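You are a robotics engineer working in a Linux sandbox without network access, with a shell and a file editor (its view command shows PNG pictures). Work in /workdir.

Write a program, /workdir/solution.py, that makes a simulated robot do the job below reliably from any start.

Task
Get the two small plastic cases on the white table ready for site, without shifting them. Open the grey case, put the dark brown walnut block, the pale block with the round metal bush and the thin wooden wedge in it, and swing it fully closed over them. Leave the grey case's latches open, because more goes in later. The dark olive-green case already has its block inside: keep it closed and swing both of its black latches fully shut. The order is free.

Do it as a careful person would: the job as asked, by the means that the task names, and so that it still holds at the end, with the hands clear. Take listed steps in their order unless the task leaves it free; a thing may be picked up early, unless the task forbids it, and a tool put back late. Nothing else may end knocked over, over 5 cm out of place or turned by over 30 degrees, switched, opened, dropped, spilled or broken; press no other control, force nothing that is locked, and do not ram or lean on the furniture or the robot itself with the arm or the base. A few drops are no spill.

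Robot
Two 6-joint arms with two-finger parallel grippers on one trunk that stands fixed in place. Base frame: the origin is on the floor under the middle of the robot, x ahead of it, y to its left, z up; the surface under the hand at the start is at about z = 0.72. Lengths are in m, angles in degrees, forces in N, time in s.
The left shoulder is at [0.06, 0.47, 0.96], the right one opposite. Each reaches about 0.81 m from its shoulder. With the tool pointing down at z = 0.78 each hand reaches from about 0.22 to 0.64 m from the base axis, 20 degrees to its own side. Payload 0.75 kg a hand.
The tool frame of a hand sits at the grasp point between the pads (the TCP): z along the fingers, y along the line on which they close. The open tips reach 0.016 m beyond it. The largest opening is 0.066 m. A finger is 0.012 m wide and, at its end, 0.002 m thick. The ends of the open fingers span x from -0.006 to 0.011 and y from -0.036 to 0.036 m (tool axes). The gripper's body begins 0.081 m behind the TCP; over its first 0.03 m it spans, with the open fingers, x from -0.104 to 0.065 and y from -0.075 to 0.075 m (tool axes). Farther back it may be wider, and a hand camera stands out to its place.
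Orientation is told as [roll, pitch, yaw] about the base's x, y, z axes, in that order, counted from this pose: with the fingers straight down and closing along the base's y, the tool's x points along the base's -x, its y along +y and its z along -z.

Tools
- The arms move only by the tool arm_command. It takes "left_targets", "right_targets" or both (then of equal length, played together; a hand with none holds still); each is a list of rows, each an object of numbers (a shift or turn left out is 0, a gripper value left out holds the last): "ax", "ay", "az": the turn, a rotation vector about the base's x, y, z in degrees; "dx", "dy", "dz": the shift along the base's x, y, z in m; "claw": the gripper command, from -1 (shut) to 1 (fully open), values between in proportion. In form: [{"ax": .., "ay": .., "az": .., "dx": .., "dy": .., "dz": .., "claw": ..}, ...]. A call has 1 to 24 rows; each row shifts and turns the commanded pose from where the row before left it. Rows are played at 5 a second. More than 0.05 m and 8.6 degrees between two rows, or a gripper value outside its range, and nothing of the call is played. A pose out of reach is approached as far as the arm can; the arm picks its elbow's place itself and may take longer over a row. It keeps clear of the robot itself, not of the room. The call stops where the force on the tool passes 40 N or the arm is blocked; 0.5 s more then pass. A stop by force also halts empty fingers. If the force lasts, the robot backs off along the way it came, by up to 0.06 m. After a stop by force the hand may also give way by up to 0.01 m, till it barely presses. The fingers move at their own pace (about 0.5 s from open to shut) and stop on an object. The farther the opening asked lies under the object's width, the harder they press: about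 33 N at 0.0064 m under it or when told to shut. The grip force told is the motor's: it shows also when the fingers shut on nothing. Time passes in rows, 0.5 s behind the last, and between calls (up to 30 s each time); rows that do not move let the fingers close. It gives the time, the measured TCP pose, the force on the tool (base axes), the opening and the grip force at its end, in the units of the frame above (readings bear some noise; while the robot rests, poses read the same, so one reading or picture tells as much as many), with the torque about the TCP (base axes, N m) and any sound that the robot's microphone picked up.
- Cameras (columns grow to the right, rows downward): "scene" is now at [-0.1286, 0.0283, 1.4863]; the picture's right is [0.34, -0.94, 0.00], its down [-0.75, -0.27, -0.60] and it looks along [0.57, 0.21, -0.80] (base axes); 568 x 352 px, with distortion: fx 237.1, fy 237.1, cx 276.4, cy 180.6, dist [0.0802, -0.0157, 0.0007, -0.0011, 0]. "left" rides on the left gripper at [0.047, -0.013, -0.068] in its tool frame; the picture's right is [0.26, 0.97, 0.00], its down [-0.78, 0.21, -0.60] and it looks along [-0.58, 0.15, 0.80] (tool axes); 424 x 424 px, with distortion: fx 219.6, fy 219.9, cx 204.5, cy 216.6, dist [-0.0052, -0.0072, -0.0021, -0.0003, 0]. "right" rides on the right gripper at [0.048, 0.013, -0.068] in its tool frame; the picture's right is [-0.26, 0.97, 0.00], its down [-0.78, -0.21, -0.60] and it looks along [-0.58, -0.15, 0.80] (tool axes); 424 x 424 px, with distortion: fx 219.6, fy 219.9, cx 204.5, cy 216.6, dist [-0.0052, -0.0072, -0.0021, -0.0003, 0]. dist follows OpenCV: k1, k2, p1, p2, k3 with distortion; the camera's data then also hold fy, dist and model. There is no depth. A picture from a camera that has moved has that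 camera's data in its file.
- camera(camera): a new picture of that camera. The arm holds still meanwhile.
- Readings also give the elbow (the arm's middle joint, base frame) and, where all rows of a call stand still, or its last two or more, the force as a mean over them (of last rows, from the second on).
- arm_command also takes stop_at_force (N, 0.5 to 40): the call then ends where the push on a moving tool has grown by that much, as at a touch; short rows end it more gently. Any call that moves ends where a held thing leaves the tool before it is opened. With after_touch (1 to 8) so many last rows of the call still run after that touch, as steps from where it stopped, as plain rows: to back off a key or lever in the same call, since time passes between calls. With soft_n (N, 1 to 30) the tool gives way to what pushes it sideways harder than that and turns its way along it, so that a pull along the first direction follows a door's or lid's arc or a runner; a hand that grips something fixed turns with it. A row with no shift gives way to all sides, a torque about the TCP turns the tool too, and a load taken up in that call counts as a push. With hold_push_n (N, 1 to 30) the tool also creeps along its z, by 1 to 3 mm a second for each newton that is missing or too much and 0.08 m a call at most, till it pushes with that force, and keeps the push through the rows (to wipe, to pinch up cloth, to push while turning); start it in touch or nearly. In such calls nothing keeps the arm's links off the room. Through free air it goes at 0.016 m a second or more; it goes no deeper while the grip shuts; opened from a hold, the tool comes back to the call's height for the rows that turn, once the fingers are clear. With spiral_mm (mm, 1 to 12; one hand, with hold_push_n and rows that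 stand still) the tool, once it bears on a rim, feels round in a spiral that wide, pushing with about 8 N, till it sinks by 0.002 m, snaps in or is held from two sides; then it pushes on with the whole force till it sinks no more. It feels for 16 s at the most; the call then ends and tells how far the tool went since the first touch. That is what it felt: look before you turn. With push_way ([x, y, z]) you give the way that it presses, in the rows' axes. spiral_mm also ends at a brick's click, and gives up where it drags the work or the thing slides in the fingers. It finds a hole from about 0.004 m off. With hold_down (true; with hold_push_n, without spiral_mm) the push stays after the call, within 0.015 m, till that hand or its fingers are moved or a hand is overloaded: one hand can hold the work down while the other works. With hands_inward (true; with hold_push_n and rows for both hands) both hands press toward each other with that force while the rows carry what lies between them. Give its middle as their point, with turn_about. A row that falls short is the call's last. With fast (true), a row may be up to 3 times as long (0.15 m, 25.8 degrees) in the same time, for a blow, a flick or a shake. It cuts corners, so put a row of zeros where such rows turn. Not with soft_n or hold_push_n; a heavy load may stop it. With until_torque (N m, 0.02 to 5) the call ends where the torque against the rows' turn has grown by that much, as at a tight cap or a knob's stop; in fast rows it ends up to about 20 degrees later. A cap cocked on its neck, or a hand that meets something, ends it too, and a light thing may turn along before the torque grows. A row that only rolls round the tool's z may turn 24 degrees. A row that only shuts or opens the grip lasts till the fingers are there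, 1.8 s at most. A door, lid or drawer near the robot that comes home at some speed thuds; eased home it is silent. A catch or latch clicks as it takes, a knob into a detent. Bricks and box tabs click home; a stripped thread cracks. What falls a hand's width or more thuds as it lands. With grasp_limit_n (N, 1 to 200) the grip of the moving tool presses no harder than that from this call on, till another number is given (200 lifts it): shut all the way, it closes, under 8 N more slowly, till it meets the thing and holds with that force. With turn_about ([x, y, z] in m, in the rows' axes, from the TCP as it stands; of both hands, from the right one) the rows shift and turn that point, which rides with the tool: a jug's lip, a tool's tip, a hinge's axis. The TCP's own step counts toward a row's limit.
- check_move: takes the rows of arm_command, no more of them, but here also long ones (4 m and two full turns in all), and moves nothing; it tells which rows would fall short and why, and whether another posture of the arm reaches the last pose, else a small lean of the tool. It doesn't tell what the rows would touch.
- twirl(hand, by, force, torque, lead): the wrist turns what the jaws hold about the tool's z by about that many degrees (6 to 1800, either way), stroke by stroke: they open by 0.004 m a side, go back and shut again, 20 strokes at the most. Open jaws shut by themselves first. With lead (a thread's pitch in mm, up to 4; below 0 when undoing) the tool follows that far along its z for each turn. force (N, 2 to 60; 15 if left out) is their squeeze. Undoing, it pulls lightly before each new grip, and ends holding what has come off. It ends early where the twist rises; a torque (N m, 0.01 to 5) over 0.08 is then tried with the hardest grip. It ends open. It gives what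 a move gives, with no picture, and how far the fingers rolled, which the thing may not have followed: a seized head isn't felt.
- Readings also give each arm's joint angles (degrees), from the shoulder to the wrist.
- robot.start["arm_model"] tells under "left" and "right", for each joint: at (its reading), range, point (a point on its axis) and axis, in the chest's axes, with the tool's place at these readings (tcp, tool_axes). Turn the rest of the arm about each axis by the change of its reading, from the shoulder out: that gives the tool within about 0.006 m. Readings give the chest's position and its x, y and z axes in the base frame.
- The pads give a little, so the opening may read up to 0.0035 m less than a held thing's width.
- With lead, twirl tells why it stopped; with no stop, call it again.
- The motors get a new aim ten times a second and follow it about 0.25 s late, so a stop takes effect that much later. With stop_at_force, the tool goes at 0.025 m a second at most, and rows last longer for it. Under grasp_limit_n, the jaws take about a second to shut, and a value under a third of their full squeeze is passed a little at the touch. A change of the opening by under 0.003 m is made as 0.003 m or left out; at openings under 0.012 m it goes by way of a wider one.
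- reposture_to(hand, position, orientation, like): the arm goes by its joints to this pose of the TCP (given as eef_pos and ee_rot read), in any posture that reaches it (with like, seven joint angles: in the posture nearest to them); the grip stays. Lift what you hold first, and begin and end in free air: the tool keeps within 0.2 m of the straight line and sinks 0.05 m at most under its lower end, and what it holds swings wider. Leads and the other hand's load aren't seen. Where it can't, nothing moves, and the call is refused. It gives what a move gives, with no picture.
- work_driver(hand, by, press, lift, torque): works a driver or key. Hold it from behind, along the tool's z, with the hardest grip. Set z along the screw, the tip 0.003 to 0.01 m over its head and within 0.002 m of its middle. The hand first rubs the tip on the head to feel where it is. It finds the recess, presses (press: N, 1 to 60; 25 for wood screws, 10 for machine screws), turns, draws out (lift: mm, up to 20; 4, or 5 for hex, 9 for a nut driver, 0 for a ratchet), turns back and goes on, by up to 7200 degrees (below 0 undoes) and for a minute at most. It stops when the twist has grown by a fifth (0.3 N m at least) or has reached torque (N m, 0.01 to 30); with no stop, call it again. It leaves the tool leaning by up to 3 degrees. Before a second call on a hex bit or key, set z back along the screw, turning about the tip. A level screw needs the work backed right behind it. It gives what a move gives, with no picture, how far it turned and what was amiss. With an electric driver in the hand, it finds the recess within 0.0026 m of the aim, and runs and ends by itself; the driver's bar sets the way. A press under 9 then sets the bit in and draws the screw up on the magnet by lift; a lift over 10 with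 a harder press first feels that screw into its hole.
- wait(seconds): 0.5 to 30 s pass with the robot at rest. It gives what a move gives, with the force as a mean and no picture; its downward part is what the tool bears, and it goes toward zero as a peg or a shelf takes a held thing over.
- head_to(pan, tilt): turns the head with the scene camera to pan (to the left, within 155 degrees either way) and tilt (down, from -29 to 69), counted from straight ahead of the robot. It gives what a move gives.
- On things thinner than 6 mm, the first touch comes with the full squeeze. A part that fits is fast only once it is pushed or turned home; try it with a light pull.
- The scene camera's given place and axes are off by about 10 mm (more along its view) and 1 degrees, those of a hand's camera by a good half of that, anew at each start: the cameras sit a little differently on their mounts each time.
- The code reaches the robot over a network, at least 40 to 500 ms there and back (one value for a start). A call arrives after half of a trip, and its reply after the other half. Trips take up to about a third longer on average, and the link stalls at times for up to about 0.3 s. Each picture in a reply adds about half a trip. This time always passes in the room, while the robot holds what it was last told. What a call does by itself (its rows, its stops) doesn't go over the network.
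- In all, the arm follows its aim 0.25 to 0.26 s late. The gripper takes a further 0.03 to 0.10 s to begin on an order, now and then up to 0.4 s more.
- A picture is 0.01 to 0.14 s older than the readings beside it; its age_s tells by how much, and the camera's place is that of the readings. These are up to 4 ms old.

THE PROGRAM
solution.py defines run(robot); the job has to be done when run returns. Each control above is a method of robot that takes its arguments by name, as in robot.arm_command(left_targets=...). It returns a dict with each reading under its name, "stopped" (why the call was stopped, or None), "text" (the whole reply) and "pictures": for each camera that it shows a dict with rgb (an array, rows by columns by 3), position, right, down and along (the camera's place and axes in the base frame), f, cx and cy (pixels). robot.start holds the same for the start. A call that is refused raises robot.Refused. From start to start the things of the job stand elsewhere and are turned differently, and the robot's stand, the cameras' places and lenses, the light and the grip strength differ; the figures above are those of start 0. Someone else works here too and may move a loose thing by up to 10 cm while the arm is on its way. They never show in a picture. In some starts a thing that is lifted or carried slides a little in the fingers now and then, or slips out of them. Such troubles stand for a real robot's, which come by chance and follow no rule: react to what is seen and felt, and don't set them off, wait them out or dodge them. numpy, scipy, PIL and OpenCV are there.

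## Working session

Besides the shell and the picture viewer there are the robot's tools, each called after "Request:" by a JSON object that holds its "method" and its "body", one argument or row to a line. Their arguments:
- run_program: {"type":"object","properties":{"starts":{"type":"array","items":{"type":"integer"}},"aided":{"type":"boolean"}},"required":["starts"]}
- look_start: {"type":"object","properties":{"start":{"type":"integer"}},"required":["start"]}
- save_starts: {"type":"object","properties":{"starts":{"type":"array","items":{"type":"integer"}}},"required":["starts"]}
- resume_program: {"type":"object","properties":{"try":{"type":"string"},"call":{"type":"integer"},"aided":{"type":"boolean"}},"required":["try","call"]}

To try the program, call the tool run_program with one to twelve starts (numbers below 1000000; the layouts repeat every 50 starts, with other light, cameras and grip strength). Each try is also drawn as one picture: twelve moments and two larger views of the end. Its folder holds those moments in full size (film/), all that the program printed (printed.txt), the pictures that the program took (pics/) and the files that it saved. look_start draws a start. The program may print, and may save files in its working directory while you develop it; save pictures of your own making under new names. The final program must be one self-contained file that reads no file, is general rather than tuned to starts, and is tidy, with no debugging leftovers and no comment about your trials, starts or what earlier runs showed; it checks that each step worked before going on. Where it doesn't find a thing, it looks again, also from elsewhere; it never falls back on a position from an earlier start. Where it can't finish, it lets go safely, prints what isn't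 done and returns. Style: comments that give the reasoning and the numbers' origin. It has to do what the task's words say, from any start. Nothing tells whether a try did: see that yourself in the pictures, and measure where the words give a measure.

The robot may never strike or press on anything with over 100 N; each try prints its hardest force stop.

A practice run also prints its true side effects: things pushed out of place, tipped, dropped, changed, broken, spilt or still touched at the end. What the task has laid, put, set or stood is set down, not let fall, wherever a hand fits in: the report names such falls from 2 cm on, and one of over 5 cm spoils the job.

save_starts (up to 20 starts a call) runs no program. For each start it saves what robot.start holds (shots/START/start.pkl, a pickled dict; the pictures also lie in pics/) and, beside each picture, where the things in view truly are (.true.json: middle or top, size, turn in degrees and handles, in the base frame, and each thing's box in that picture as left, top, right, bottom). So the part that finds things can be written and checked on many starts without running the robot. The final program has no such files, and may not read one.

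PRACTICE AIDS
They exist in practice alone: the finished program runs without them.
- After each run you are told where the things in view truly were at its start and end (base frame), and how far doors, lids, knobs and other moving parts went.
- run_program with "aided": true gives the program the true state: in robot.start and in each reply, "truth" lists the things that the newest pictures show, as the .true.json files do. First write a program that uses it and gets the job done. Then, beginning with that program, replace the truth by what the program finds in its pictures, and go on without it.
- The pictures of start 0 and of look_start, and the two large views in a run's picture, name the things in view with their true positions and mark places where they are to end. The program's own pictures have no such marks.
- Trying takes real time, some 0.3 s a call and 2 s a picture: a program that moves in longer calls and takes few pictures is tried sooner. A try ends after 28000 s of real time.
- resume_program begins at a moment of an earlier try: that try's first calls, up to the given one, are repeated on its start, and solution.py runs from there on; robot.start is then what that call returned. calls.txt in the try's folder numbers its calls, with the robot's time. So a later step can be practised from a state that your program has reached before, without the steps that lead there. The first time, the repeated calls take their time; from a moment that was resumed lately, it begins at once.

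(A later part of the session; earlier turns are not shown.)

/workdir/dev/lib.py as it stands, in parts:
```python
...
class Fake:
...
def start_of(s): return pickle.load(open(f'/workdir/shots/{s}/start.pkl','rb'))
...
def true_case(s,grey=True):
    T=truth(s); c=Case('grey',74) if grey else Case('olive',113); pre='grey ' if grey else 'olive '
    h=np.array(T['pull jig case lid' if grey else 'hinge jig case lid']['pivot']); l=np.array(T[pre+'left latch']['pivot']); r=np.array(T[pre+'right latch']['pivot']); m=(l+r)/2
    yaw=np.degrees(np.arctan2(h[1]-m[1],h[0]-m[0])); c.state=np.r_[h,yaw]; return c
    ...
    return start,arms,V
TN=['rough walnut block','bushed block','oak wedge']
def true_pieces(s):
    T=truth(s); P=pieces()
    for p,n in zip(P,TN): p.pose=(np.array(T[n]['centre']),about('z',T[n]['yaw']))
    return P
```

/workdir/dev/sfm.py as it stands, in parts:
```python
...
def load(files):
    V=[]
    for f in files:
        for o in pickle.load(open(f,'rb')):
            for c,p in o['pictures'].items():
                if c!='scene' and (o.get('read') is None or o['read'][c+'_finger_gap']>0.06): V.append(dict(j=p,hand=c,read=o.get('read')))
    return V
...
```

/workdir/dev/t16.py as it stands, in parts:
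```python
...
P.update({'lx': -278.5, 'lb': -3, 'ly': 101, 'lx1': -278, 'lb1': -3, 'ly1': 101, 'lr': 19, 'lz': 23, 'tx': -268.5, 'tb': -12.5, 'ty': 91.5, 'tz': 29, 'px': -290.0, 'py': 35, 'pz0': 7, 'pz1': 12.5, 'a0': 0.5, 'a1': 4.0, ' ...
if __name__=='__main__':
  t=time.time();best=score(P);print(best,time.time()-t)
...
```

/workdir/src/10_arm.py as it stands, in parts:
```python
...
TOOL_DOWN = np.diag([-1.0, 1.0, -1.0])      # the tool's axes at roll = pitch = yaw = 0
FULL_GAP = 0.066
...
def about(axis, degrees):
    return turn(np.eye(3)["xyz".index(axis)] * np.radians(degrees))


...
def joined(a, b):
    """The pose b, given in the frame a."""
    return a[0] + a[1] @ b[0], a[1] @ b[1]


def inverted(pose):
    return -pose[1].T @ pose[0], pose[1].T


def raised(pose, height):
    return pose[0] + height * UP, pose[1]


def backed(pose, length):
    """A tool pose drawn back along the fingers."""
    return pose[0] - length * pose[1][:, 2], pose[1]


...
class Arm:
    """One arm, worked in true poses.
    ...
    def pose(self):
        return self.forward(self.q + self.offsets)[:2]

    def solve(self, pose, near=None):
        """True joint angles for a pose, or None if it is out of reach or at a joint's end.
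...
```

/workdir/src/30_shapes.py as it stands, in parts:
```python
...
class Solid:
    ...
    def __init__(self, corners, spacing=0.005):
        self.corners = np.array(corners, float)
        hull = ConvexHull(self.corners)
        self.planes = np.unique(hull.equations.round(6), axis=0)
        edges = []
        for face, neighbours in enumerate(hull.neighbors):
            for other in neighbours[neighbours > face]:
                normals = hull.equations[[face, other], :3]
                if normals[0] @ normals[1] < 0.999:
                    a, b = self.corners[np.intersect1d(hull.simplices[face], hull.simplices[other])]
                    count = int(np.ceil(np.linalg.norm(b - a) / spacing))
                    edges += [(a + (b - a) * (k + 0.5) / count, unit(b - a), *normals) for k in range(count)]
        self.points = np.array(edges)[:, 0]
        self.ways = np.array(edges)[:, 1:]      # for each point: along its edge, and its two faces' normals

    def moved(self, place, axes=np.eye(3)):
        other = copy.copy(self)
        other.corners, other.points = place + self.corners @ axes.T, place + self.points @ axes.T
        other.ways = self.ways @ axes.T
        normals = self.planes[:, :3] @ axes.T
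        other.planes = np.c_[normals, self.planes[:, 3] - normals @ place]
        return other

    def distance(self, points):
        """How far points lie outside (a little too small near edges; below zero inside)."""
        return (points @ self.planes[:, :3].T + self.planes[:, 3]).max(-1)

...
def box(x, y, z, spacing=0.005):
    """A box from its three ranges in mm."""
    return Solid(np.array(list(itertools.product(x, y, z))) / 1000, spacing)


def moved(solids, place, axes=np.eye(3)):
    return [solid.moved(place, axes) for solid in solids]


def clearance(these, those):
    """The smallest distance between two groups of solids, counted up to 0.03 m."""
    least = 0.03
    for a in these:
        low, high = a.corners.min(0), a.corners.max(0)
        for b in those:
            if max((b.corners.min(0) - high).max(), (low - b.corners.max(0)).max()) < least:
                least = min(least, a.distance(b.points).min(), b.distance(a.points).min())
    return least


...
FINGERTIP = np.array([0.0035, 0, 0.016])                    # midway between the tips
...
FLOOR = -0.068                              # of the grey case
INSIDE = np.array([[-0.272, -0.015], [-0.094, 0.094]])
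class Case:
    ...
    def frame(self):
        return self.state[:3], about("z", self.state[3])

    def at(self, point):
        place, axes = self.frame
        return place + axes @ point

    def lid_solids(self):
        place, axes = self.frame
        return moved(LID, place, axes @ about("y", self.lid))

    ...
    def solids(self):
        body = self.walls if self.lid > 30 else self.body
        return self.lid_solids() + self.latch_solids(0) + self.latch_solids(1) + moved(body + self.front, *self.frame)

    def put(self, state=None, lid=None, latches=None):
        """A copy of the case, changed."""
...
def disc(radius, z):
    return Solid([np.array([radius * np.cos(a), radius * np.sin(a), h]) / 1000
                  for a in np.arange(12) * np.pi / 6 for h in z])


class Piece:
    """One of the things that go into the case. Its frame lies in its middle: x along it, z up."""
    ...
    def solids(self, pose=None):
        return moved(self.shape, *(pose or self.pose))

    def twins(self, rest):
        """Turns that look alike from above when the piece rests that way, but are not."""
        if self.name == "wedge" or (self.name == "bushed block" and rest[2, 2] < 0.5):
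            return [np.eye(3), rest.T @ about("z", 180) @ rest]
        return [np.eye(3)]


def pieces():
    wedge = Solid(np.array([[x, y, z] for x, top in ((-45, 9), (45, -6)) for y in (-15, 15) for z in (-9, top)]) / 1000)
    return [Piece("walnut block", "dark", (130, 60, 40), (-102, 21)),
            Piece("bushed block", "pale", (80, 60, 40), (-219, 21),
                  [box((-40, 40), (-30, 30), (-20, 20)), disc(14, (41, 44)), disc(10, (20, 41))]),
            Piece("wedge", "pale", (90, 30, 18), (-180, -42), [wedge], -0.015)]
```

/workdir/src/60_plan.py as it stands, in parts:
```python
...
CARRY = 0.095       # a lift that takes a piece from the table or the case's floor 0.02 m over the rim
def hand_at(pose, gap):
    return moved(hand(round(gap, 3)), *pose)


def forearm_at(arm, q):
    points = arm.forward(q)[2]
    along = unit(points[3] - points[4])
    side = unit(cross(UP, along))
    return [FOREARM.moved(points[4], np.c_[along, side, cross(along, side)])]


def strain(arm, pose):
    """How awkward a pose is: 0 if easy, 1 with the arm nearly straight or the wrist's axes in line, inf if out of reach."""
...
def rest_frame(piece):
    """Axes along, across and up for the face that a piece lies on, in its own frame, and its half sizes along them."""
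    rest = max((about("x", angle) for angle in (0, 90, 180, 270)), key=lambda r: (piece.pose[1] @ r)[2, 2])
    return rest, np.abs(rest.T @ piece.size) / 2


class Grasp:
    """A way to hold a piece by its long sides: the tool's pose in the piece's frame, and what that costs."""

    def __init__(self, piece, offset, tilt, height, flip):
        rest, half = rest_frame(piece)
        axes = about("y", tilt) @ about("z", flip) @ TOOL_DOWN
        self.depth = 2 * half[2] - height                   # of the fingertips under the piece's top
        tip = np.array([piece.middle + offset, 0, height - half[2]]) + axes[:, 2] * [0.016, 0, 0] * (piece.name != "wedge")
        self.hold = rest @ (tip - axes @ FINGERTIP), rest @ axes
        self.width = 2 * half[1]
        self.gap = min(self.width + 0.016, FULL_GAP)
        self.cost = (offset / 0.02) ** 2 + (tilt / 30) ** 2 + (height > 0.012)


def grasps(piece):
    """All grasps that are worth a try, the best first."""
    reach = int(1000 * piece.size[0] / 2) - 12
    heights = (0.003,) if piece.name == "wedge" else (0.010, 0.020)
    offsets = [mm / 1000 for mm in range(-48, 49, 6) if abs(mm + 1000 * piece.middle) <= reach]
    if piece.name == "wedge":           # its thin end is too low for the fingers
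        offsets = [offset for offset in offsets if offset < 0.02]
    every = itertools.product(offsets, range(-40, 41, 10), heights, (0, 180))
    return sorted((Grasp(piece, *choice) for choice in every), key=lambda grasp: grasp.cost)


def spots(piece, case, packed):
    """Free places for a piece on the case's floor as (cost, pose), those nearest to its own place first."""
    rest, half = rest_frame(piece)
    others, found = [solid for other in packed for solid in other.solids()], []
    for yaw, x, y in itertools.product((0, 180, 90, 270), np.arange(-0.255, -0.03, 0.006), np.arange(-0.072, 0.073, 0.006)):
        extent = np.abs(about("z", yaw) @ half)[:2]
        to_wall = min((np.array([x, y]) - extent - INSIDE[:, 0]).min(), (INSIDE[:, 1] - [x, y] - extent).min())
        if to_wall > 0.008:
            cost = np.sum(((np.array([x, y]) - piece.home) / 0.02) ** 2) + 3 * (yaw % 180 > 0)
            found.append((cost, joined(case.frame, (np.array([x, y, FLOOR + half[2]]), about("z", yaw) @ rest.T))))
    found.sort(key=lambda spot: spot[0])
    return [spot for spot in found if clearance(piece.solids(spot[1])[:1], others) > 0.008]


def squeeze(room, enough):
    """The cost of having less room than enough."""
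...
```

```bash
cd /workdir; cat runs/014_start0/solution.py | tail -120; cat dev/dbg.py; ls runs
```

```text
        return (np.array([v.place + p[:3] for v, p in zip(views, play)])[which],
                np.array([turn(p[3:]) @ v.axes for v, p in zip(views, play)])[which], effect)

    def total(index, values, length):
        out = np.zeros((length,) + values.shape[1:])
        np.add.at(out, index, values)
        return out

    for tolerance in (20, 8, 3, 1, 0.6):        # pixels; it narrows as the fit closes in
        places, axes, _ = cameras()
        ways = unit(np.einsum("nij,nj->ni", axes, seen))
        across = np.eye(3) - ways[:, :, None] * ways[:, None, :]
        points = np.linalg.solve(total(spot, across, len(tracks)) + 1e-9 * np.eye(3),
                                 total(spot, across @ places[:, :, None], len(tracks)))[:, :, 0]
        for _ in range(5):
            places, axes, effect = cameras()
            reach = points[spot] - places
            local = np.einsum("ni,nij->nj", reach, axes)
            depth = np.maximum(local[:, 2], 0.05)
            miss = (local[:, :2] / depth[:, None] - seen[:, :2]) * focal
            size = np.linalg.norm(miss, axis=1)
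            weight = (local[:, 2] > 0.05) / (1 + (size / tolerance) ** 2) / 0.4 ** 2
            lens = np.concatenate([np.broadcast_to(np.eye(2), (len(miss), 2, 2)),
                                   -local[:, :2, None] / depth[:, None, None]], 2) * (focal / depth)[:, None, None]
            by_point = lens @ axes.transpose(0, 2, 1)
            by_camera = np.concatenate([-by_point, cross(by_point, reach[:, None, :])], 2)
            point_t, camera_t = (weight[:, None, None] * j.transpose(0, 2, 1) for j in (by_point, by_camera))
            # The spots are taken out of the normal equations (Schur complement).
            own = total(spot, point_t @ by_point, len(tracks))
            own = np.linalg.inv(own + np.eye(3) * (1 + 1e-6 * np.trace(own, axis1=1, axis2=2))[:, None, None])
            pull = total(spot, point_t @ miss[:, :, None], len(tracks))
            link = total(spot * count + which, camera_t @ by_point, len(tracks) * count).reshape(-1, 6 * count, 3)
            normal = -np.einsum("pij,pkj->ik", link @ own, link, optimize=True)
            for k, block in enumerate(total(which, camera_t @ by_camera, count)):
                normal[6 * k:6 * k + 6, 6 * k:6 * k + 6] += block
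            slope = total(which, camera_t @ miss[:, :, None], count).ravel() - (link @ own @ pull).sum(0).ravel()
            normal = effect.T @ normal @ effect + prior
            step = -np.linalg.solve(normal, effect.T @ slope + prior @ state)
            state += step
            points -= (own @ (pull + link.transpose(0, 2, 1) @ (effect @ step)[:, None]))[:, :, 0]
    cameras()
    spread, doubts = np.linalg.inv(normal), []
    for n, arm in enumerate(arms):
        view = next(v for v in views if v.arm is arm)
        lever = cross(view.joint_axes, view.tcp - view.joint_points).T
        doubts.append(float(np.sqrt(np.trace(lever @ spread[12 * n:12 * n + 6, 12 * n:12 * n + 6] @ lever.T))))
    return float(np.mean(size < 1)), doubts

import pickle,time
np.set_printoptions(suppress=True,linewidth=200)
class Shim:
    def __init__(x,robot,s): x.start=pickle.load(open(f'/workdir/shots/{s}/start.pkl','rb'))
def extra(a): print([l for l in a.reply['text'].split('\n') if not l.startswith(('left','right','chest','clock','head','stops'))])
def setup0(robot,s=0):
    M=pickle.load(open('/workdir/dev/mounts2.pkl','rb'))
    out=[]
    for h in ('left','right'):
        a=Arm(Shim(robot,s),h); a.robot=robot; a.note(robot.start); a.command=a.read; a.mount=M[s,h][0]; a.offsets=M[s,h][3]; out.append(a)
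    return out
def show(a,tag,target=None):
    p,R=a.pose; e=(p-(target or a.aim)[0])*1000; r=np.degrees(turn_between((target or a.aim)[1],R))
    snd=[k for k in a.reply if 'sound' in k or 'heard' in k]
    print(tag,'t',a.reply['clock'],p.round(4),'err',e.round(1),r.round(1),'F',a.force,'gap',a.gap,(a.reply['stopped'] or '')[:70],*[a.reply[k] for k in snd])
def tr(robot,cam='scene',names=('pull',)):
    o=robot.camera(camera=cam); T=o['truth']; T=T['things'] if isinstance(T,dict) else T
    print('   ',' | '.join(f"{t['name'][:5]+t['name'][-4:]} "+(f"{t['now']}" if 'now' in t else f"{t.get('centre',t)} {t.get('yaw')} {t.get('tilt')}") for t in T if any(n in t['name'] for n in names)))
    return T
def tip_pose(point,axes,tip=(0.004,0,0.016)):
    return np.array(point)-axes@np.array(tip),axes
def settle(a,pose,n=5,tol=0.001,tag='  settle'):
    for _ in range(n):
        p,R=a.pose; e=pose[0]-p; r=turn_between(R,pose[1])
        if np.abs(e).max()<tol: break
        c,C=a.aim; a.move((c+e,turn(r)@C),rest=2); show(a,tag,pose)
def run(robot):
    L,R=setup0(robot)
    LID=('pull jig case lid',)
    H=np.array([0.683,0.2545,0.795])
    def ori(e): return about('y',-90-e)@about('z',-90)@TOOL_DOWN
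    A=ori(0); sg=-np.sign(A[2,1])
    th=78.6
    L.nudge([-0.04,0,0.0]); L.grip(0.04)
    def pinch(a): return H+about('y',a)@[-0.2835,0,0.006]-A@[0.004,0,0.0],A
    g=pinch(th); h=(g[0]+[-0.045,0,0],A)
    L.move(h,pace=0.01,rest=2); settle(L,h); L.nudge([0.045,0,0],pace=0.008,rest=2); show(L,'in',g); tr(robot,'left',LID)
    trim=L.aim[0]-g[0]
    L.grip(0,grasp_limit_n=4); show(L,'grip',g); print(L.reply['left_grasp_force']); tr(robot,'left',LID)
    for a in (70,62,55):
        L.move(*[(pinch(b)[0]+trim,A) for b in np.linspace(th,a,4)[1:]],pace=0.008); th=a; show(L,f'p{a}',pinch(a)); trim=trim-0.8*(L.pose[0]-pinch(a)[0]); tr(robot)
    L.grip(0.066,grasp_limit_n=200); show(L,'open'); tr(robot,'left',LID)
    T=np.array([0.004,0.033*sg,0.0155])
    def down(a,d):
        M=ori(np.interp(a,[0,10,50],[-35,-35,0]))
        return tip_pose(H+about('y',a)@[-0.280,0,0.0]+M[:,2]*d,M,T)
    th=50
    for a,d in ((48,0.018),(40,0.018),(30,0.018),(20,0.018),(10,0.016),(6,0.012)):
        L.move(*[(down(b,d)[0]+trim,down(b,d)[1]) for b in np.linspace(th,a,4)[1:]],pace=0.008); th=a; show(L,f'd{a}',down(a,d)); trim=trim-0.8*(L.pose[0]-down(a,d)[0]); tr(robot)
    for a,q in ((5,(-0.2855,0,0.002)),(2,(-0.2855,0,0.002)),(0,(-0.286,0,-0.003))):
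        g=tip_pose(H+about('y',a)@q,ori(-35),T); L.move((g[0]+trim,g[1]),pace=0.003); show(L,f'e{a}',g); trim=trim-0.8*(L.pose[0]-g[0]); tr(robot)
    L.nudge([-0.02,0,0],pace=0.004); show(L,'out'); tr(robot)
    L.nudge([0,0,0.1]); L.move((np.array([0.33,0.33,1.02]),tool_axes(0,0,0)))
    # latches
    OL=('hinge jig','latch')
    A=tool_axes(0,-45,0); B=(-0.001,0,0.016)
    for y in (-0.111,0.03):
        P=np.array([0.402,y,0.7955])
        def lat(a,out=0.005): return tip_pose(P+about('y',-a)@[-out,0,0.040],A,B)
        g=lat(70,0.024); h=(g[0]+[-0.03,0,0.005],A)
        R.move((h[0]+[-0.01,0,0.12],A),claw=-1); R.move(h,pace=0.02); R.move(g,pace=0.008,rest=2); show(R,'under'); 
        trim=R.aim[0]-R.pose[0]; al=90
        for a in (60,45,30,20,10,5,0,-4):
            R.move(*[(lat(b)[0]+trim,A) for b in np.linspace(al,a,4)[1:]],pace=0.004); al=a; show(R,f'l{a}',lat(a))
            if a>10: trim=trim-0.8*(R.pose[0]-lat(a)[0])
            T_=robot.camera(camera='scene')['truth']; T_=T_['things'] if isinstance(T_,dict) else T_
            print('     ',[(t['pivot'][1],t['now']) for t in T_ if 'latch' in t['name'] and t['pivot'][2]>0.78],[(t['centre'],t['yaw']) for t in T_ if t['name']=='hinge jig case'])
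        R.nudge([-0.03,0,0.0],pace=0.01); R.nudge([0,0,0.08])
    R.move((np.array([0.30,-0.04,0.97]),tool_axes(0,-5,10)),claw=1,rest=3); tr(robot,'right',OL)
    R.move((np.array([0.33,-0.12,1.02]),tool_axes(0,-45,80)),rest=3)
    for yaw in (0,-90,-45):
        L.move((np.array([0.36,0.10,0.98]),tool_axes(0,0,yaw)),rest=4); robot.camera(camera='right'); print('L',yaw,L.pose[0].tolist(),L.pose[1].tolist())

import pickle,time
np.set_printoptions(suppress=True,linewidth=200)
class Shim:
    def __init__(x,robot,s): x.start=pickle.load(open(f'/workdir/shots/{s}/start.pkl','rb'))
def extra(a): print([l for l in a.reply['text'].split('\n') if not l.startswith(('left','right','chest','clock','head','stops'))])
def setup0(robot,s=0):
    M=pickle.load(open('/workdir/dev/mounts2.pkl','rb'))
    out=[]
    for h in ('left','right'):
        a=Arm(Shim(robot,s),h); a.robot=robot; a.note(robot.start); a.command=a.read; a.mount=M[s,h][0]; a.offsets=M[s,h][3]; out.append(a)
    return out
def show(a,tag,target=None):
    p,R=a.pose; e=(p-(target or a.aim)[0])*1000; r=np.degrees(turn_between((target or a.aim)[1],R))
    snd=[k for k in a.reply if 'sound' in k or 'heard' in k]
    print(tag,'t',a.reply['clock'],p.round(4),'err',e.round(1),r.round(1),'F',a.force,'gap',a.gap,(a.reply['stopped'] or '')[:70],*[a.reply[k] for k in snd])
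def tr(robot,cam='scene',names=('pull',)):
    o=robot.camera(camera=cam); T=o['truth']; T=T['things'] if isinstance(T,dict) else T
    print('   ',' | '.join(f"{t['name'][:5]+t['name'][-4:]} "+(f"{t['now']}" if 'now' in t else f"{t.get('centre',t)} {t.get('yaw')} {t.get('tilt')}") for t in T if any(n in t['name'] for n in names)))
    return T
def tip_pose(point,axes,tip=(0.004,0,0.016)):
    return np.array(point)-axes@np.array(tip),axes
def settle(a,pose,n=5,tol=0.001,tag='  settle'):
    for _ in range(n):
        p,R=a.pose; e=pose[0]-p; r=turn_between(R,pose[1])
        if np.abs(e).max()<tol: break
        c,C=a.aim; a.move((c+e,turn(r)@C),rest=2); show(a,tag,pose)
003_start0
004_start0
005_start0
005_start3
006_start0
006_start11
006_start2
006_start22
006_start3
006_start6
006_start7
006_start8
007_start0
008_start0
009_start0
010_start0
011_start0
012_start0
013_start0
014_start0
015_start0
015_start11
015_start7
```

View /workdir/start0/pics/000_scene.png

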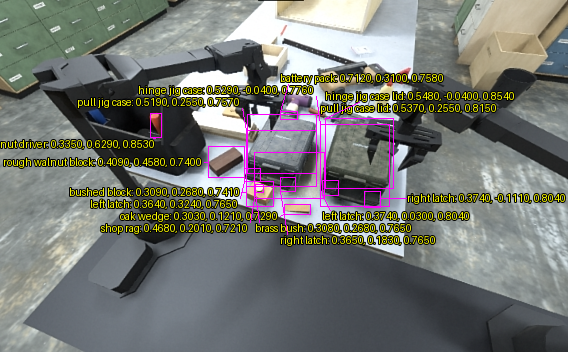

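```bash
cd /workdir; cat > dev/t26.py <<'E'
exec(open('/workdir/dev/lib.py').read())
for s in range(40):
    g=true_case(s); o=true_case(s,False); P=true_pieces(s)
    print(s,(g.state[:2]*1000).round(),round(g.state[3],1),round(o.state[3],1),*[f"{p.name[:3]} {(joined(inverted(g.frame),p.pose)[0][:2]*1000).round()} {np.degrees(np.arctan2(p.pose[1][1,0],p.pose[1][0,0])):.0f}" for p in P])
E
python3 dev/t26.py; python3 - <<'E'
import json
print(json.dumps(json.load(open('/workdir/shots/9/pics/000_left.true.json')))[:3000])
E
```

```text
0 [683. 256.] 0.5 0.1 wal [-272.  204.] -28 bus [-374.   15.] 85 wed [-381. -132.] 101
1 [682. 206.] 0.5 0.1 wal [-353.  187.] 96 bus [-382.   -5.] 3 wed [-383. -113.] 90
2 [733. 206.] 0.4 0.1 wal [-254.  194.] 163 bus [-369.   24.] -95 wed [-378. -141.] -103
3 [682. 206.] 0.4 0.1 wal [-317.  174.] -171 bus [-373.   52.] -98 wed [-383. -113.] 90
4 [682. 206.] 0.5 0.1 wal [-264.  187.] 164 bus [-380.   28.] 9 wed [-383. -113.] 90
5 [683. 256.] 0.4 0.1 wal [-265.  204.] -163 bus [-378.   47.] 90 wed [-384. -113.] 90
6 [682. 206.] 0.5 0.1 wal [-289.  200.] -11 bus [-380.   41.] 71 wed [-384.  -67.] -114
7 [732. 156.] 0.4 0.0 wal [-245.  191.] -95 bus [-378.  113.] 3 wed [-383. -113.] 90
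8 [682. 206.] 0.4 0.0 wal [-261.  149.] 180 bus [-377.   47.] 90 wed [-382. -206.] 97
9 [682. 206.] 0.4 0.0 wal [-260.  177.] -167 bus [-381.   69.] -86 wed [-375.  -80.] 100
10 [682. 256.] 0.5 0.1 wal [-277.  149.] 0 bus [-381.   37.] -69 wed [-378. -109.] 93
11 [682. 206.] 0.4 0.0 wal [-293.  199.] 32 bus [-381.   -6.] -119 wed [-383. -113.] 90
12 [682. 256.] 0.4 0.0 wal [-266.  175.] -154 bus [-377.   47.] 90 wed [-371. -160.] 95
13 [683. 256.] 0.4 0.1 wal [-265.  187.] -94 bus [-378.   47.] 90 wed [-390. -229.] 172
14 [682. 206.] 0.4 0.0 wal [-337.  196.] -179 bus [-373.  102.] 79 wed [-383.  -94.] 108
15 [733. 206.] 0.4 0.1 wal [-297.  202.] 171 bus [-378.   66.] 178 wed [-384. -113.] 90
16 [682. 256.] 0.5 0.1 wal [-315.  194.] 145 bus [-374.   14.] 74 wed [-393. -236.] -157
17 [682. 206.] 0.5 0.1 wal [-226.  205.] 95 bus [-368.  167.] -71 wed [-383. -113.] 90
18 [683. 256.] 0.4 0.0 wal [-296.  198.] -151 bus [-377.   60.] -70 wed [-375. -155.] 94
19 [683. 256.] 0.4 0.1 wal [-319.  189.] 7 bus [-378.   47.] 90 wed [-376. -122.] -98
20 [682. 206.] 0.5 0.1 wal [-329.  163.] -3 bus [-375.   59.] 107 wed [-383. -113.] 90
21 [732. 206.] 0.5 0.1 wal [-249.  178.] -12 bus [-381.   26.] 87 wed [-383. -113.] 90
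22 [732. 156.] 0.5 0.1 wal [-311.  200.] -129 bus [-381.   40.] 114 wed [-383. -113.] 90
23 [733. 206.] 0.4 0.1 wal [-244.  197.] -105 bus [-378.   47.] 90 wed [-384. -113.] 90
24 [682. 206.] 0.4 0.0 wal [-329.  195.] 123 bus [-377.   47.] 90 wed [-383. -113.] 90
25 [682. 206.] 0.5 0.1 wal [-277.  201.] -134 bus [-382.   22.] 91 wed [-383. -113.] 90
26 [682. 256.] 0.4 0.0 wal [-264.  205.] -111 bus [-378.  122.] -171 wed [-383. -113.] 90
27 [682. 206.] 0.4 0.0 wal [-281.  186.] 90 bus [-374.  104.] -104 wed [-385. -164.] 105
28 [682. 206.] 0.5 0.1 wal [-246.  194.] 25 bus [-377.  -19.] -175 wed [-377. -154.] 79
29 [682. 206.] 0.4 0.0 wal [-247.  185.] 37 bus [-371.  165.] -81 wed [-378. -174.] -90
30 [682. 206.] 0.4 0.0 wal [-257.  205.] 53 bus [-380.   83.] -95 wed [-383. -113.] 90
31 [732. 256.] 0.5 0.1 wal [-254.  196.] -86 bus [-356.  175.] -85 wed [-383. -113.] 90
32 [682. 206.] 0.4 0.0 wal [-315.  199.] 30 bus [-380.   -7.] -102 wed [-383. -113.] 90
33 [732. 156.] 0.4 0.0 wal [-371.  205.] 77 bus [-376.   32.] -83 wed [-383. -113.] 90
34 [683. 206.] 0.5 0.1 wal [-300.  187.] 153 bus [-379.   66.] -174 wed [-387. -184.] -113
35 [683. 206.] 0.4 0.1 wal [-293.  168.] -2 bus [-378.   47.] 90 wed [-382. -160.] -88
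36 [683. 256.] 0.4 0.1 wal [-377.  172.] 3 bus [-378.   47.] 90 wed [-384. -113.] 90
37 [682. 206.] 0.4 0.0 wal [-308.  182.] -172 bus [-377.   47.] 90 wed [-380. -168.] 81
38 [682. 256.] 0.4 0.0 wal [-262.  201.] 116 bus [-379.    2.] 115 wed [-374. -252.] 64
39 [683. 256.] 0.4 0.1 wal [-352.  200.] 128 bus [-378.   47.] 90 wed [-384. -113.] 90
{"time_s": 0.0, "things": [{"name": "rough walnut block", "centre": [0.421, 0.381, 0.74], "size": [0.13, 0.06, 0.04], "yaw": -167.0, "tilt": 0, "foot_top_z": [0.72, 0.76], "box": [274, 101, 342, 191]}, {"name": "bushed block", "centre": [0.301, 0.272, 0.74], "size": [0.08, 0.06, 0.04], "yaw": -86.0, "tilt": 0, "foot_top_z": [0.72, 0.76], "box": [229, -5, 315, 73]}, {"name": "left latch", "centre": [0.374, -0.02, 0.804], "handles": [[0.351, -0.02, 0.805]], "moves": "turns", "axis": [0.0, -1.0, 0.0], "pivot": [0.402, -0.02, 0.796], "now": 70.0, "shut_open": [0.0, 70.0], "box": [-23, 20, 20, 92]}, {"name": "right latch", "centre": [0.374, -0.16, 0.804], "handles": [[0.351, -0.16, 0.804]], "moves": "turns", "axis": [0.0, -1.0, 0.0], "pivot": [0.402, -0.16, 0.795], "now": 70.0, "shut_open": [0.0, 70.0]}, {"name": "oak wedge", "centre": [0.308, 0.123, 0.729], "size": [0.09, 0.03, 0.018], "yaw": 100.0, "tilt": 0, "foot_top_z": [0.72, 0.738], "box": [100, -7, 184, 33]}, {"name": "right latch", "centre": [0.364, 0.133, 0.765], "handles": [[0.341, 0.133, 0.765]], "moves": "turns", "axis": [0.01, -1.0, 0.0], "pivot": [0.392, 0.134, 0.756], "now": 70.0, "shut_open": [0.0, 70.0], "box": [125, 42, 166, 103]}, {"name": "pull jig case lid", "centre": [0.537, 0.205, 0.815], "handles": [[0.391, 0.204, 0.804]], "moves": "turns", "axis": [-0.01, 1.0, 0.0], "pivot": [0.682, 0.206, 0.795], "now": -0.0, "shut_open": [0.0, 105.0], "box": [107, 105, 277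, 280]}, {"name": "left latch", "centre": [0.363, 0.274, 0.765], "handles": [[0.34, 0.274, 0.765]], "moves": "turns", "axis": [0.01, -1.0, 0.0], "pivot": [0.391, 0.274, 0.756], "now": 70.0, "shut_open": [0.0, 70.0], "box": [233, 71, 281, 124]}, {"name": "brass bush", "centre": [0.301, 0.272, 0.765], "moves": "slides", "axis": [0.0, 0.0, -1.0], "now": 0.0, "shut_open": [0.0, 0.016], "box": [262, 18, 291, 54]}, {"name": "shop rag", "centre": [0.468, 0.151, 0.721], "corners": [[0.333, 0.26, 0.721], [0.373, 0.005, 0.721], [0.613, 0.04, 0.721], [0.572, 0.295, 0.721]], "top_z": 0.722, "own_corners": [[0.613, 0.04, 0.721], [0.572, 0.295, 0.721], [0.333, 0.26, 0.721], [0.373, 0.005, 0.721]], "lies_open": 1.0, "box": [49, 54, 247, 208]}, {"name": "pull jig case", "centre": [0.519, 0.205, 0.757], "size": [0.21, 0.321, 0.072], "yaw": -90.0, "tilt": 0, "foot_top_z": [0.721, 0.794], "box": [115, 70, 276, 138]}, {"name": "hinge jig case lid", "centre": [0.548, -0.09, 0.854], "handles": [[0.402, -0.09, 0.843]], "moves": "turns", "axis": [0.0, 1.0, 0.0], "pivot": [0.693, -0.09, 0.833], "now": -0.0, "shut_open": [0.0, 105.0], "box": [-24, 96, 24, 268]}, {"name": "nut driver", "centre": [0.335, 0.579, 0.853], "size": [0.03, 0.03, 0.245], "yaw": 90.0, "tilt": 0, "foot_top_z": [0.731, 0.976]}, {"name": "hinge jig case", "centre": [0.529, -0.09, 0.776], "size": [0.21, 0.321, 0.112], "yaw": -90.0, "tilt": 0, "foot_top_z": [0.72, 0.833], "box": [-24, 49, 71, 150]}, {"name": "battery pack", "centre": [0.712, 0.26, 0.758], "size": [0.112, 0.074, 0
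```

View /workdir/shots/9/pics/000_left.png

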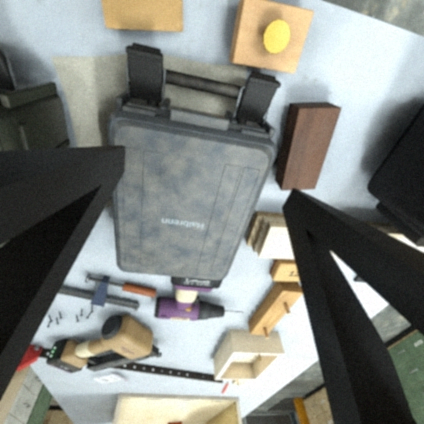

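```bash
cd /workdir; python3 - <<'E'
import re
p='src/60_plan.py'; s=open(p).read()
a=s.index('class Grasp:'); 
s=s[:a]+'''class Grasp:
    """A way to hold a piece: the tool's pose in the piece's frame, the width held, and what that costs."""

    def __init__(self, hold, width, depth, cost):
        self.hold, self.width, self.cost = hold, width, cost
        self.depth = depth                                  # of the fingertips under the piece's top
        self.gap = min(width + 0.016, FULL_GAP)
        self.room = self.spot = None                        # filled in by best_grasp


def grasps(piece):
    """All grasps that are worth a try, the best first: upright, deep and at the centre of mass."""
    rest, half = rest_frame(piece)
    thin = piece.name == "wedge"
    every = []
    for offset, tilt, height, flip in itertools.product(np.arange(-48, 49, 6) / 1000, range(-40, 41, 10),
                                                        (0.003,) if thin else (0.010, 0.020), (0, 180)):
        along = piece.middle + offset
        if -half[0] + 0.011 < along < (0.005 if thin else half[0] - 0.011):     # the wedge's thin end is too low
            axes = about("y", tilt) @ about("z", flip) @ TOOL_DOWN
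            tip = np.array([along + (0 if thin else 0.016 * axes[0, 2]), 0, height - half[2]])
            every.append(Grasp((rest @ (tip - axes @ FINGERTIP), rest @ axes), 2 * half[1], 2 * half[2] - height,
                               (offset / 0.02) ** 2 + (tilt / 30) ** 2 + (height > 0.012)))
    if piece.name == "bushed block" and piece.pose[1][2, 2] > 0.9:
        for yaw in range(0, 360, 30):       # by the rim of its bush, if there is no room beside it
            axes = about("z", yaw) @ TOOL_DOWN
            every.append(Grasp((np.array([0, 0, 0.026]) - axes @ FINGERTIP, axes), 0.028, 0.018, 4))
    return sorted(every, key=lambda grasp: grasp.cost)


def spots(piece, case, others):
    """Places on the case's floor, 8 mm clear of its walls and the others, as (cost, pose), the cheapest first."""
    rest, half = rest_frame(piece)
    grid = np.stack(np.meshgrid(np.arange(-0.255, -0.03, 0.006), np.arange(-0.075, 0.076, 0.006)), -1).reshape(-1, 2)
    found = []
    for yaw in (0, 180, 90, 270):
        extent = np.abs(about("z", yaw) @ half)[:2]
        low, high = grid - extent, grid + extent
        room = np.minimum(low - INSIDE[:, 0], INSIDE[:, 1] - high).min(1)
        for solid in others:
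            corners = case.local(solid.corners)[:, :2]
            room = np.minimum(room, np.maximum(corners.min(0) - high, low - corners.max(0)).max(1))
        axes = case.frame[1] @ about("z", yaw) @ rest.T
        found += [(np.sum(((spot - piece.home) / 0.02) ** 2) + 3 * (yaw % 180 > 0),
                   (case.at(np.r_[spot, FLOOR + half[2]]), axes)) for spot in grid[room > 0.008]]
    return sorted(found, key=lambda spot: spot[0])


def squeeze(room, enough):
    """The cost of having less room than enough."""
    return np.inf if room < 0.001 else 8 * max(1 - room / enough, 0) ** 2 + (room < enough)


def best_spot(arm, hold, gap, free, obstacles, limit=np.inf):
    """The cheapest of the free spots that the hand, holding a piece so, can go down to: (cost, pose)."""
    best, tried = (limit, None), 0
    for cost, spot in free:
        if cost >= best[0] or tried > 60:
            break
        tool = joined(spot, hold)
        wrist = tool[0] - 0.2 * tool[1][:, 2]
        if np.linalg.norm(wrist - arm.points[1]) > 0.605:   # the arm's length from shoulder to wrist
            continue
        tried += 1
        room = clearance(hand_at(tool, gap), obstacles)
        if cost + squeeze(room, 0.012) < best[0]:
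            room = min(room, *(clearance(hand_at(raised(tool, rise), gap), obstacles) for rise in (0.05, CARRY)))
            cost += squeeze(room, 0.012) + 2 * max(strain(arm, tool), strain(arm, raised(tool, CARRY)))
            best = min(best, (cost, spot), key=lambda option: option[0])
    return best


def best_grasp(arm, piece, free, obstacles, banned=()):
    """The grasp that serves best both for picking the piece up and for setting it down, or None."""
    best, bush = (np.inf, None), piece.solids()[1:]
    for grasp in grasps(piece):
        if not free or grasp.cost + free[0][0] >= best[0]:
            break
        tool = joined(piece.pose, grasp.hold)
        if any(np.linalg.norm(tool[0] - place) < 0.015 for place in banned):
            continue
        room = clearance(hand_at(tool, grasp.gap), obstacles)
        if grasp.cost + squeeze(room, 0.008) >= best[0] or clearance(hand_at(tool, grasp.gap), bush) < 0.006:
            continue
        awkward = max(strain(arm, pose) for pose in (tool, backed(tool, 0.07), raised(tool, CARRY)))
        if awkward == np.inf:
            continue
        room = min(room, clearance(forearm_at(arm, arm.solve(tool)), obstacles),
                   *(clearance(hand_at(backed(tool, length), grasp.gap), obstacles) for length in (0.02, 0.045, 0.07)),
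                   *(clearance(hand_at(raised(tool, rise), grasp.width), obstacles) for rise in (0.015, 0.03, 0.05, 0.08)))
        cost = grasp.cost + squeeze(room, 0.008) + 2 * awkward
        if cost + free[0][0] < best[0]:
            more, spot = best_spot(arm, grasp.hold, grasp.gap, free, obstacles, best[0] - cost)
            if spot is not None:
                grasp.room, grasp.spot = room, spot
                best = cost + more, grasp
    return best[1]
'''
open(p,'w').write(s)
p='src/30_shapes.py'; s=open(p).read()
s=s.replace('''    def lid_solids(self):''','''    def local(self, points):
        place, axes = self.frame
        return (points - place) @ axes

    def lid_solids(self):''')
s=s.replace('''    def moved(self, place, axes=np.eye(3)):
        other = copy.copy(self)
        other.corners, other.points = place + self.corners @ axes.T, place + self.points @ axes.T
''','''    def moved(self, place, axes=np.eye(3)):
        other = copy.copy(self)
        other.corners, other.points = place + self.corners @ axes.T, place + self.points @ axes.T
        other.bounds = np.array([other.corners.min(0), other.corners.max(0)])
''')
s=s.replace('''        hull = ConvexHull(self.corners)
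''','''        self.bounds = np.array([self.corners.min(0), self.corners.max(0)])
        hull = ConvexHull(self.corners)
''')
s=s.replace('''    least = 0.03
    for a in these:
        low, high = a.corners.min(0), a.corners.max(0)
        for b in those:
            if max((b.corners.min(0) - high).max(), (low - b.corners.max(0)).max()) < least:
                least = min(least, a.distance(b.points).min(), b.distance(a.points).min())
    return least
''','''    least, bounds = 0.03, np.reshape([b.bounds for b in those], (-1, 2, 3))
    for a in these:
        for b, apart in zip(those, np.maximum(bounds[:, 0] - a.bounds[1], a.bounds[0] - bounds[:, 1]).max(1)):
            if apart < least:
                least = min(least, max(apart, min(a.distance(b.points).min(), b.distance(a.points).min())))
    return least
''')
s=s.replace('''    def twins(self, rest):''','''    def at_home(self, case):
        return self.solids(joined(case.frame, (np.r_[self.home, FLOOR + self.size[2] / 2], np.eye(3))))

    def twins(self, rest):''')
s=s.replace('''    return [Piece("walnut block", "dark", (130, 60, 40), (-102, 21)),
            Piece("bushed block", "pale", (80, 60, 40), (-219, 21),
                  [box((-40, 40), (-30, 30), (-20, 20)), disc(14, (41, 44)), disc(10, (20, 41))]),
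            Piece("wedge", "pale", (90, 30, 18), (-180, -42), [wedge], -0.015)]''','''    return [Piece("wedge", "pale", (90, 30, 18), (-177, -39), [wedge], -0.015),
            Piece("walnut block", "dark", (130, 60, 40), (-99, 21)),
            Piece("bushed block", "pale", (80, 60, 40), (-219, 21),
                  [box((-40, 40), (-30, 30), (-20, 20)), disc(14, (41, 44)), disc(10, (20, 41))])]''')
open(p,'w').write(s)
p='dev/lib.py'; s=open(p).read()
s=s.replace("TN=['rough walnut block','bushed block','oak wedge']","TN=['oak wedge','rough walnut block','bushed block']")
open(p,'w').write(s)
E
cat > dev/t25.py <<'E'
exec(open('/workdir/dev/lib.py').read())
def tote(g): return [box((280,570),(590,900),(720,1060),0.01).moved(np.array([g.state[0]-0.683,g.state[1]-0.256,0]))]
if __name__=='__main__':
  for s in range(int(sys.argv[1]),int(sys.argv[2])):
    a=Arm(Fake(start_of(s)),'left'); g=true_case(s).put(lid=82); o=true_case(s,False).put(latches=[0,0]); P=true_pieces(s); packed=[];out=[];t=time.time()
    while len(packed)<3:
        opts=[]
        for p in P:
            if p in packed: continue
            obs=g.solids()+o.solids()+tote(g)+[x for r in P if r is not p for x in r.solids()]
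            free=spots(p,g,[x for r in P if r is not p for x in (r.solids() if r in packed else r.at_home(g))]); G=best_grasp(a,p,free,obs)
            if G is not None:
                opts.append((p,G))
                if G.room>0.006 and G.cost<3: opts=opts[-1:]; break
        if not opts: out.append('NONE'); break
        p,G=min(opts,key=lambda o:o[1].cost+squeeze(o[1].room,0.008))
        loc=joined(inverted(g.frame),G.spot); tool=joined(G.spot,G.hold)
        obs=g.solids()+[x for r in P if r is not p for x in r.solids()]
        out.append(f"{p.name[:3]} c{G.cost:.1f} x{G.hold[0][0]*1000:.0f} t{np.degrees(np.arccos(-tool[1][2,2])):.0f} r{G.room*1000:.0f}/{clearance(hand_at(tool,G.gap),obs)*1000:.0f} {(loc[0][:2]*1000).round().astype(int)} y{np.degrees(np.arctan2(-tool[1][1,0],-tool[1][0,0])):.0f}")
        p.pose=G.spot; packed.append(p)
    print(s,f'{time.time()-t:.0f}s',' | '.join(out),flush=True)
E
(OMP_NUM_THREADS=1 python3 dev/t25.py 0 20 > /tmp/a.txt &  OMP_NUM_THREADS=1 python3 dev/t25.py 20 40 > /tmp/b.txt; wait); cat /tmp/a.txt /tmp/b.txt
```

```text
0 2s wed c0.0 x-12 t0 r18/13 [-177  -33] y0 | wal c0.0 x4 t0 r28/15 [-99  21] y-180 | bus c2.6 x-21 t10 r8/12 [-219   21] y0
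1 3s wed c0.0 x-18 t0 r14/13 [-177  -33] y-180 | wal c0.0 x4 t0 r20/15 [-99  21] y-180 | bus c2.6 x-21 t10 r30/12 [-219   21] y0
2 1s wed c0.0 x-12 t0 r17/13 [-177  -33] y0 | wal c0.1 x-3 t10 r16/15 [-105   21] y-180 | bus c4.0 x4 t0 r15/28 [-219   21] y0
3 1s wed c0.0 x-12 t0 r8/13 [-177  -33] y0 | wal c0.0 x4 t0 r12/15 [-99  21] y-180 | bus c1.9 x21 t10 r8/9 [-219   27] y0
4 3s wed c0.0 x-18 t0 r14/13 [-177  -33] y-180 | wal c0.0 x-4 t0 r13/15 [-99  21] y-180 | bus c2.6 x-21 t10 r23/12 [-219   21] y0
5 1s wed c0.0 x-12 t0 r8/13 [-177  -33] y0 | wal c0.0 x4 t0 r29/15 [-99  21] y-180 | bus c1.9 x-21 t10 r8/9 [-219   27] y0
6 2s wal c0.0 x4 t0 r26/15 [-99  21] y-180 | bus c0.2 x-9 t10 r11/15 [-219   21] y0 | NONE
7 4s wed c0.0 x-18 t0 r14/13 [-183  -33] y-180 | wal c0.9 x21 t10 r18/11 [-105   21] y-180 | bus c1.1 x-10 t0 r21/9 [-219   27] y0
8 1s wed c0.0 x-12 t0 r11/13 [-177  -33] y0 | bus c1.9 x-21 t10 r8/9 [-219   27] y0 | wal c6.9 x51 t10 r4/12 [-93  21] y-180
9 1s wal c0.2 x-9 t10 r9/15 [-99  21] y-180 | wed c0.8 x-36 t20 r5/11 [-177  -33] y-180 | bus c4.0 x4 t0 r9/28 [-219   21] y0
10 1s wed c0.1 x-24 t0 r13/13 [-177  -33] y-180 | bus c4.0 x4 t0 r10/28 [-219   21] y0 | wal c5.4 x-46 t0 r7/13 [-99  21] y-180
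11 1s wed c0.0 x-12 t0 r8/13 [-177  -33] y0 | wal c0.0 x4 t0 r27/15 [-99  21] y-180 | bus c1.2 x-3 t10 r9/9 [-219   27] y-180
12 1s wed c0.0 x-12 t0 r9/13 [-177  -33] y0 | wal c0.1 x-3 t10 r8/15 [-99  21] y-180 | bus c1.9 x-21 t10 r8/9 [-219   27] y0
13 1s wed c0.0 x-12 t0 r16/13 [-177  -33] y0 | wal c0.0 x4 t0 r30/15 [-99  21] y-180 | bus c1.9 x-21 t10 r8/9 [-219   27] y0
14 2s wal c0.0 x4 t0 r8/15 [-99  21] y-180 | bus c2.4 x28 t0 r8/13 [-219   21] y0 | NONE
15 2s wed c0.0 x-12 t0 r8/13 [-177  -33] y0 | wal c0.1 x-3 t10 r25/15 [-105   21] y-180 | bus c2.6 x21 t10 r26/12 [-219   21] y0
16 1s wed c0.0 x-12 t0 r18/13 [-177  -33] y0 | wal c0.0 x4 t0 r23/15 [-99  21] y-180 | bus c2.6 x-21 t10 r10/12 [-219   21] y0
17 4s wed c0.0 x-18 t0 r14/13 [-177  -33] y-180 | wal c0.0 x-4 t0 r30/15 [-99  21] y-180 | bus c2.6 x-21 t10 r30/12 [-219   21] y0
18 0s wed c0.0 x-12 t0 r13/13 [-177  -33] y0 | wal c0.0 x4 t0 r24/15 [-99  21] y-180 | bus c4.0 x2 t0 r17/14 [-219   21] y60
19 1s wed c0.1 x-9 t10 r8/12 [-177  -33] y0 | wal c0.0 x4 t0 r24/15 [-99  21] y-180 | bus c1.9 x-21 t10 r8/9 [-219   27] y0
20 0s wed c0.0 x-18 t0 r14/13 [-177  -33] y-180 | wal c0.0 x4 t0 r10/15 [-99  21] y-180 | bus c4.0 x2 t0 r15/14 [-219   21] y60
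21 4s wed c0.0 x-18 t0 r14/13 [-177  -33] y-180 | bus c2.6 x-21 t10 r13/12 [-219   21] y0 | wal c0.2 x-3 t10 r6/15 [-105   21] y-180
22 1s wed c0.0 x-18 t0 r14/13 [-183  -33] y-180 | wal c0.5 x-3 t20 r8/14 [-99  21] y-180 | bus c4.0 x4 t0 r9/28 [-219   21] y0
23 1s wed c0.0 x-12 t0 r8/13 [-177  -33] y0 | wal c0.1 x3 t10 r21/15 [-105   21] y-180 | bus c1.9 x-21 t10 r8/9 [-219   27] y0
24 1s wed c0.0 x-12 t0 r8/13 [-177  -33] y0 | wal c0.0 x4 t0 r11/15 [-99  21] y-180 | bus c1.9 x-21 t10 r8/9 [-219   27] y0
25 1s wed c0.0 x-18 t0 r14/13 [-177  -33] y-180 | wal c0.0 x4 t0 r29/15 [-99  21] y-180 | bus c2.6 x-21 t10 r14/12 [-219   21] y0
26 2s wed c0.0 x-12 t0 r8/13 [-177  -33] y0 | wal c0.0 x4 t0 r30/15 [-99  21] y-180 | bus c2.6 x21 t10 r20/12 [-219   21] y0
27 1s wed c0.0 x-12 t0 r20/13 [-177  -33] y0 | wal c0.0 x4 t0 r18/15 [-99  21] y-180 | bus c2.3 x-21 t20 r9/9 [-219   27] y0
28 2s wed c0.0 x-12 t0 r16/13 [-177  -33] y0 | wal c0.0 x4 t0 r21/15 [-99  21] y-180 | bus c2.6 x21 t10 r24/12 [-219   21] y0
29 3s wed c0.0 x-12 t0 r17/13 [-177  -33] y0 | wal c0.0 x4 t0 r14/15 [-99  21] y-180 | bus c2.6 x-21 t10 r30/12 [-219   21] y0
30 0s wed c0.0 x-12 t0 r8/13 [-177  -33] y0 | wal c0.0 x-4 t0 r30/15 [-99  21] y-180 | bus c4.0 x4 t0 r9/28 [-219   21] y0
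31 3s wed c0.0 x-18 t0 r14/13 [-177  -33] y-180 | wal c0.1 x3 t10 r18/15 [-99  21] y-180 | bus c2.6 x-21 t10 r30/12 [-219   21] y0
32 1s wed c0.0 x-12 t0 r8/13 [-177  -33] y0 | wal c0.0 x4 t0 r28/15 [-99  21] y-180 | bus c2.6 x-21 t10 r8/12 [-219   21] y0
33 1s wed c0.0 x-18 t0 r14/13 [-183  -33] y-180 | wal c0.5 x3 t20 r12/14 [-99  21] y-180 | bus c1.4 x16 t0 r8/9 [-219   27] y0
34 3s wed c0.0 x-12 t0 r17/13 [-177  -33] y0 | wal c0.0 x4 t0 r21/15 [-99  21] y-180 | bus c2.6 x-21 t10 r8/12 [-219   21] y0
35 1s wed c0.0 x-12 t0 r23/13 [-177  -33] y0 | wal c0.8 x-22 t0 r9/15 [-93  21] y-180 | bus c1.9 x-21 t10 r8/9 [-219   27] y0
36 1s wed c0.0 x-12 t0 r8/13 [-177  -33] y0 | wal c0.0 x4 t0 r23/15 [-99  21] y-180 | bus c1.9 x-21 t10 r8/9 [-219   27] y0
37 1s wed c0.0 x-12 t0 r16/13 [-177  -33] y0 | wal c0.0 x4 t0 r18/15 [-99  21] y-180 | bus c1.9 x-21 t10 r8/9 [-219   27] y0
38 1s wed c0.0 x-18 t0 r13/13 [-177  -33] y-180 | wal c0.0 x-4 t0 r30/15 [-99  21] y-180 | bus c1.1 x-2 t0 r8/9 [-219   27] y0
39 1s wed c0.0 x-12 t0 r8/13 [-177  -33] y0 | wal c0.0 x4 t0 r9/15 [-99  21] y-180 | bus c1.9 x-21 t10 r8/9 [-219   27] y0
```

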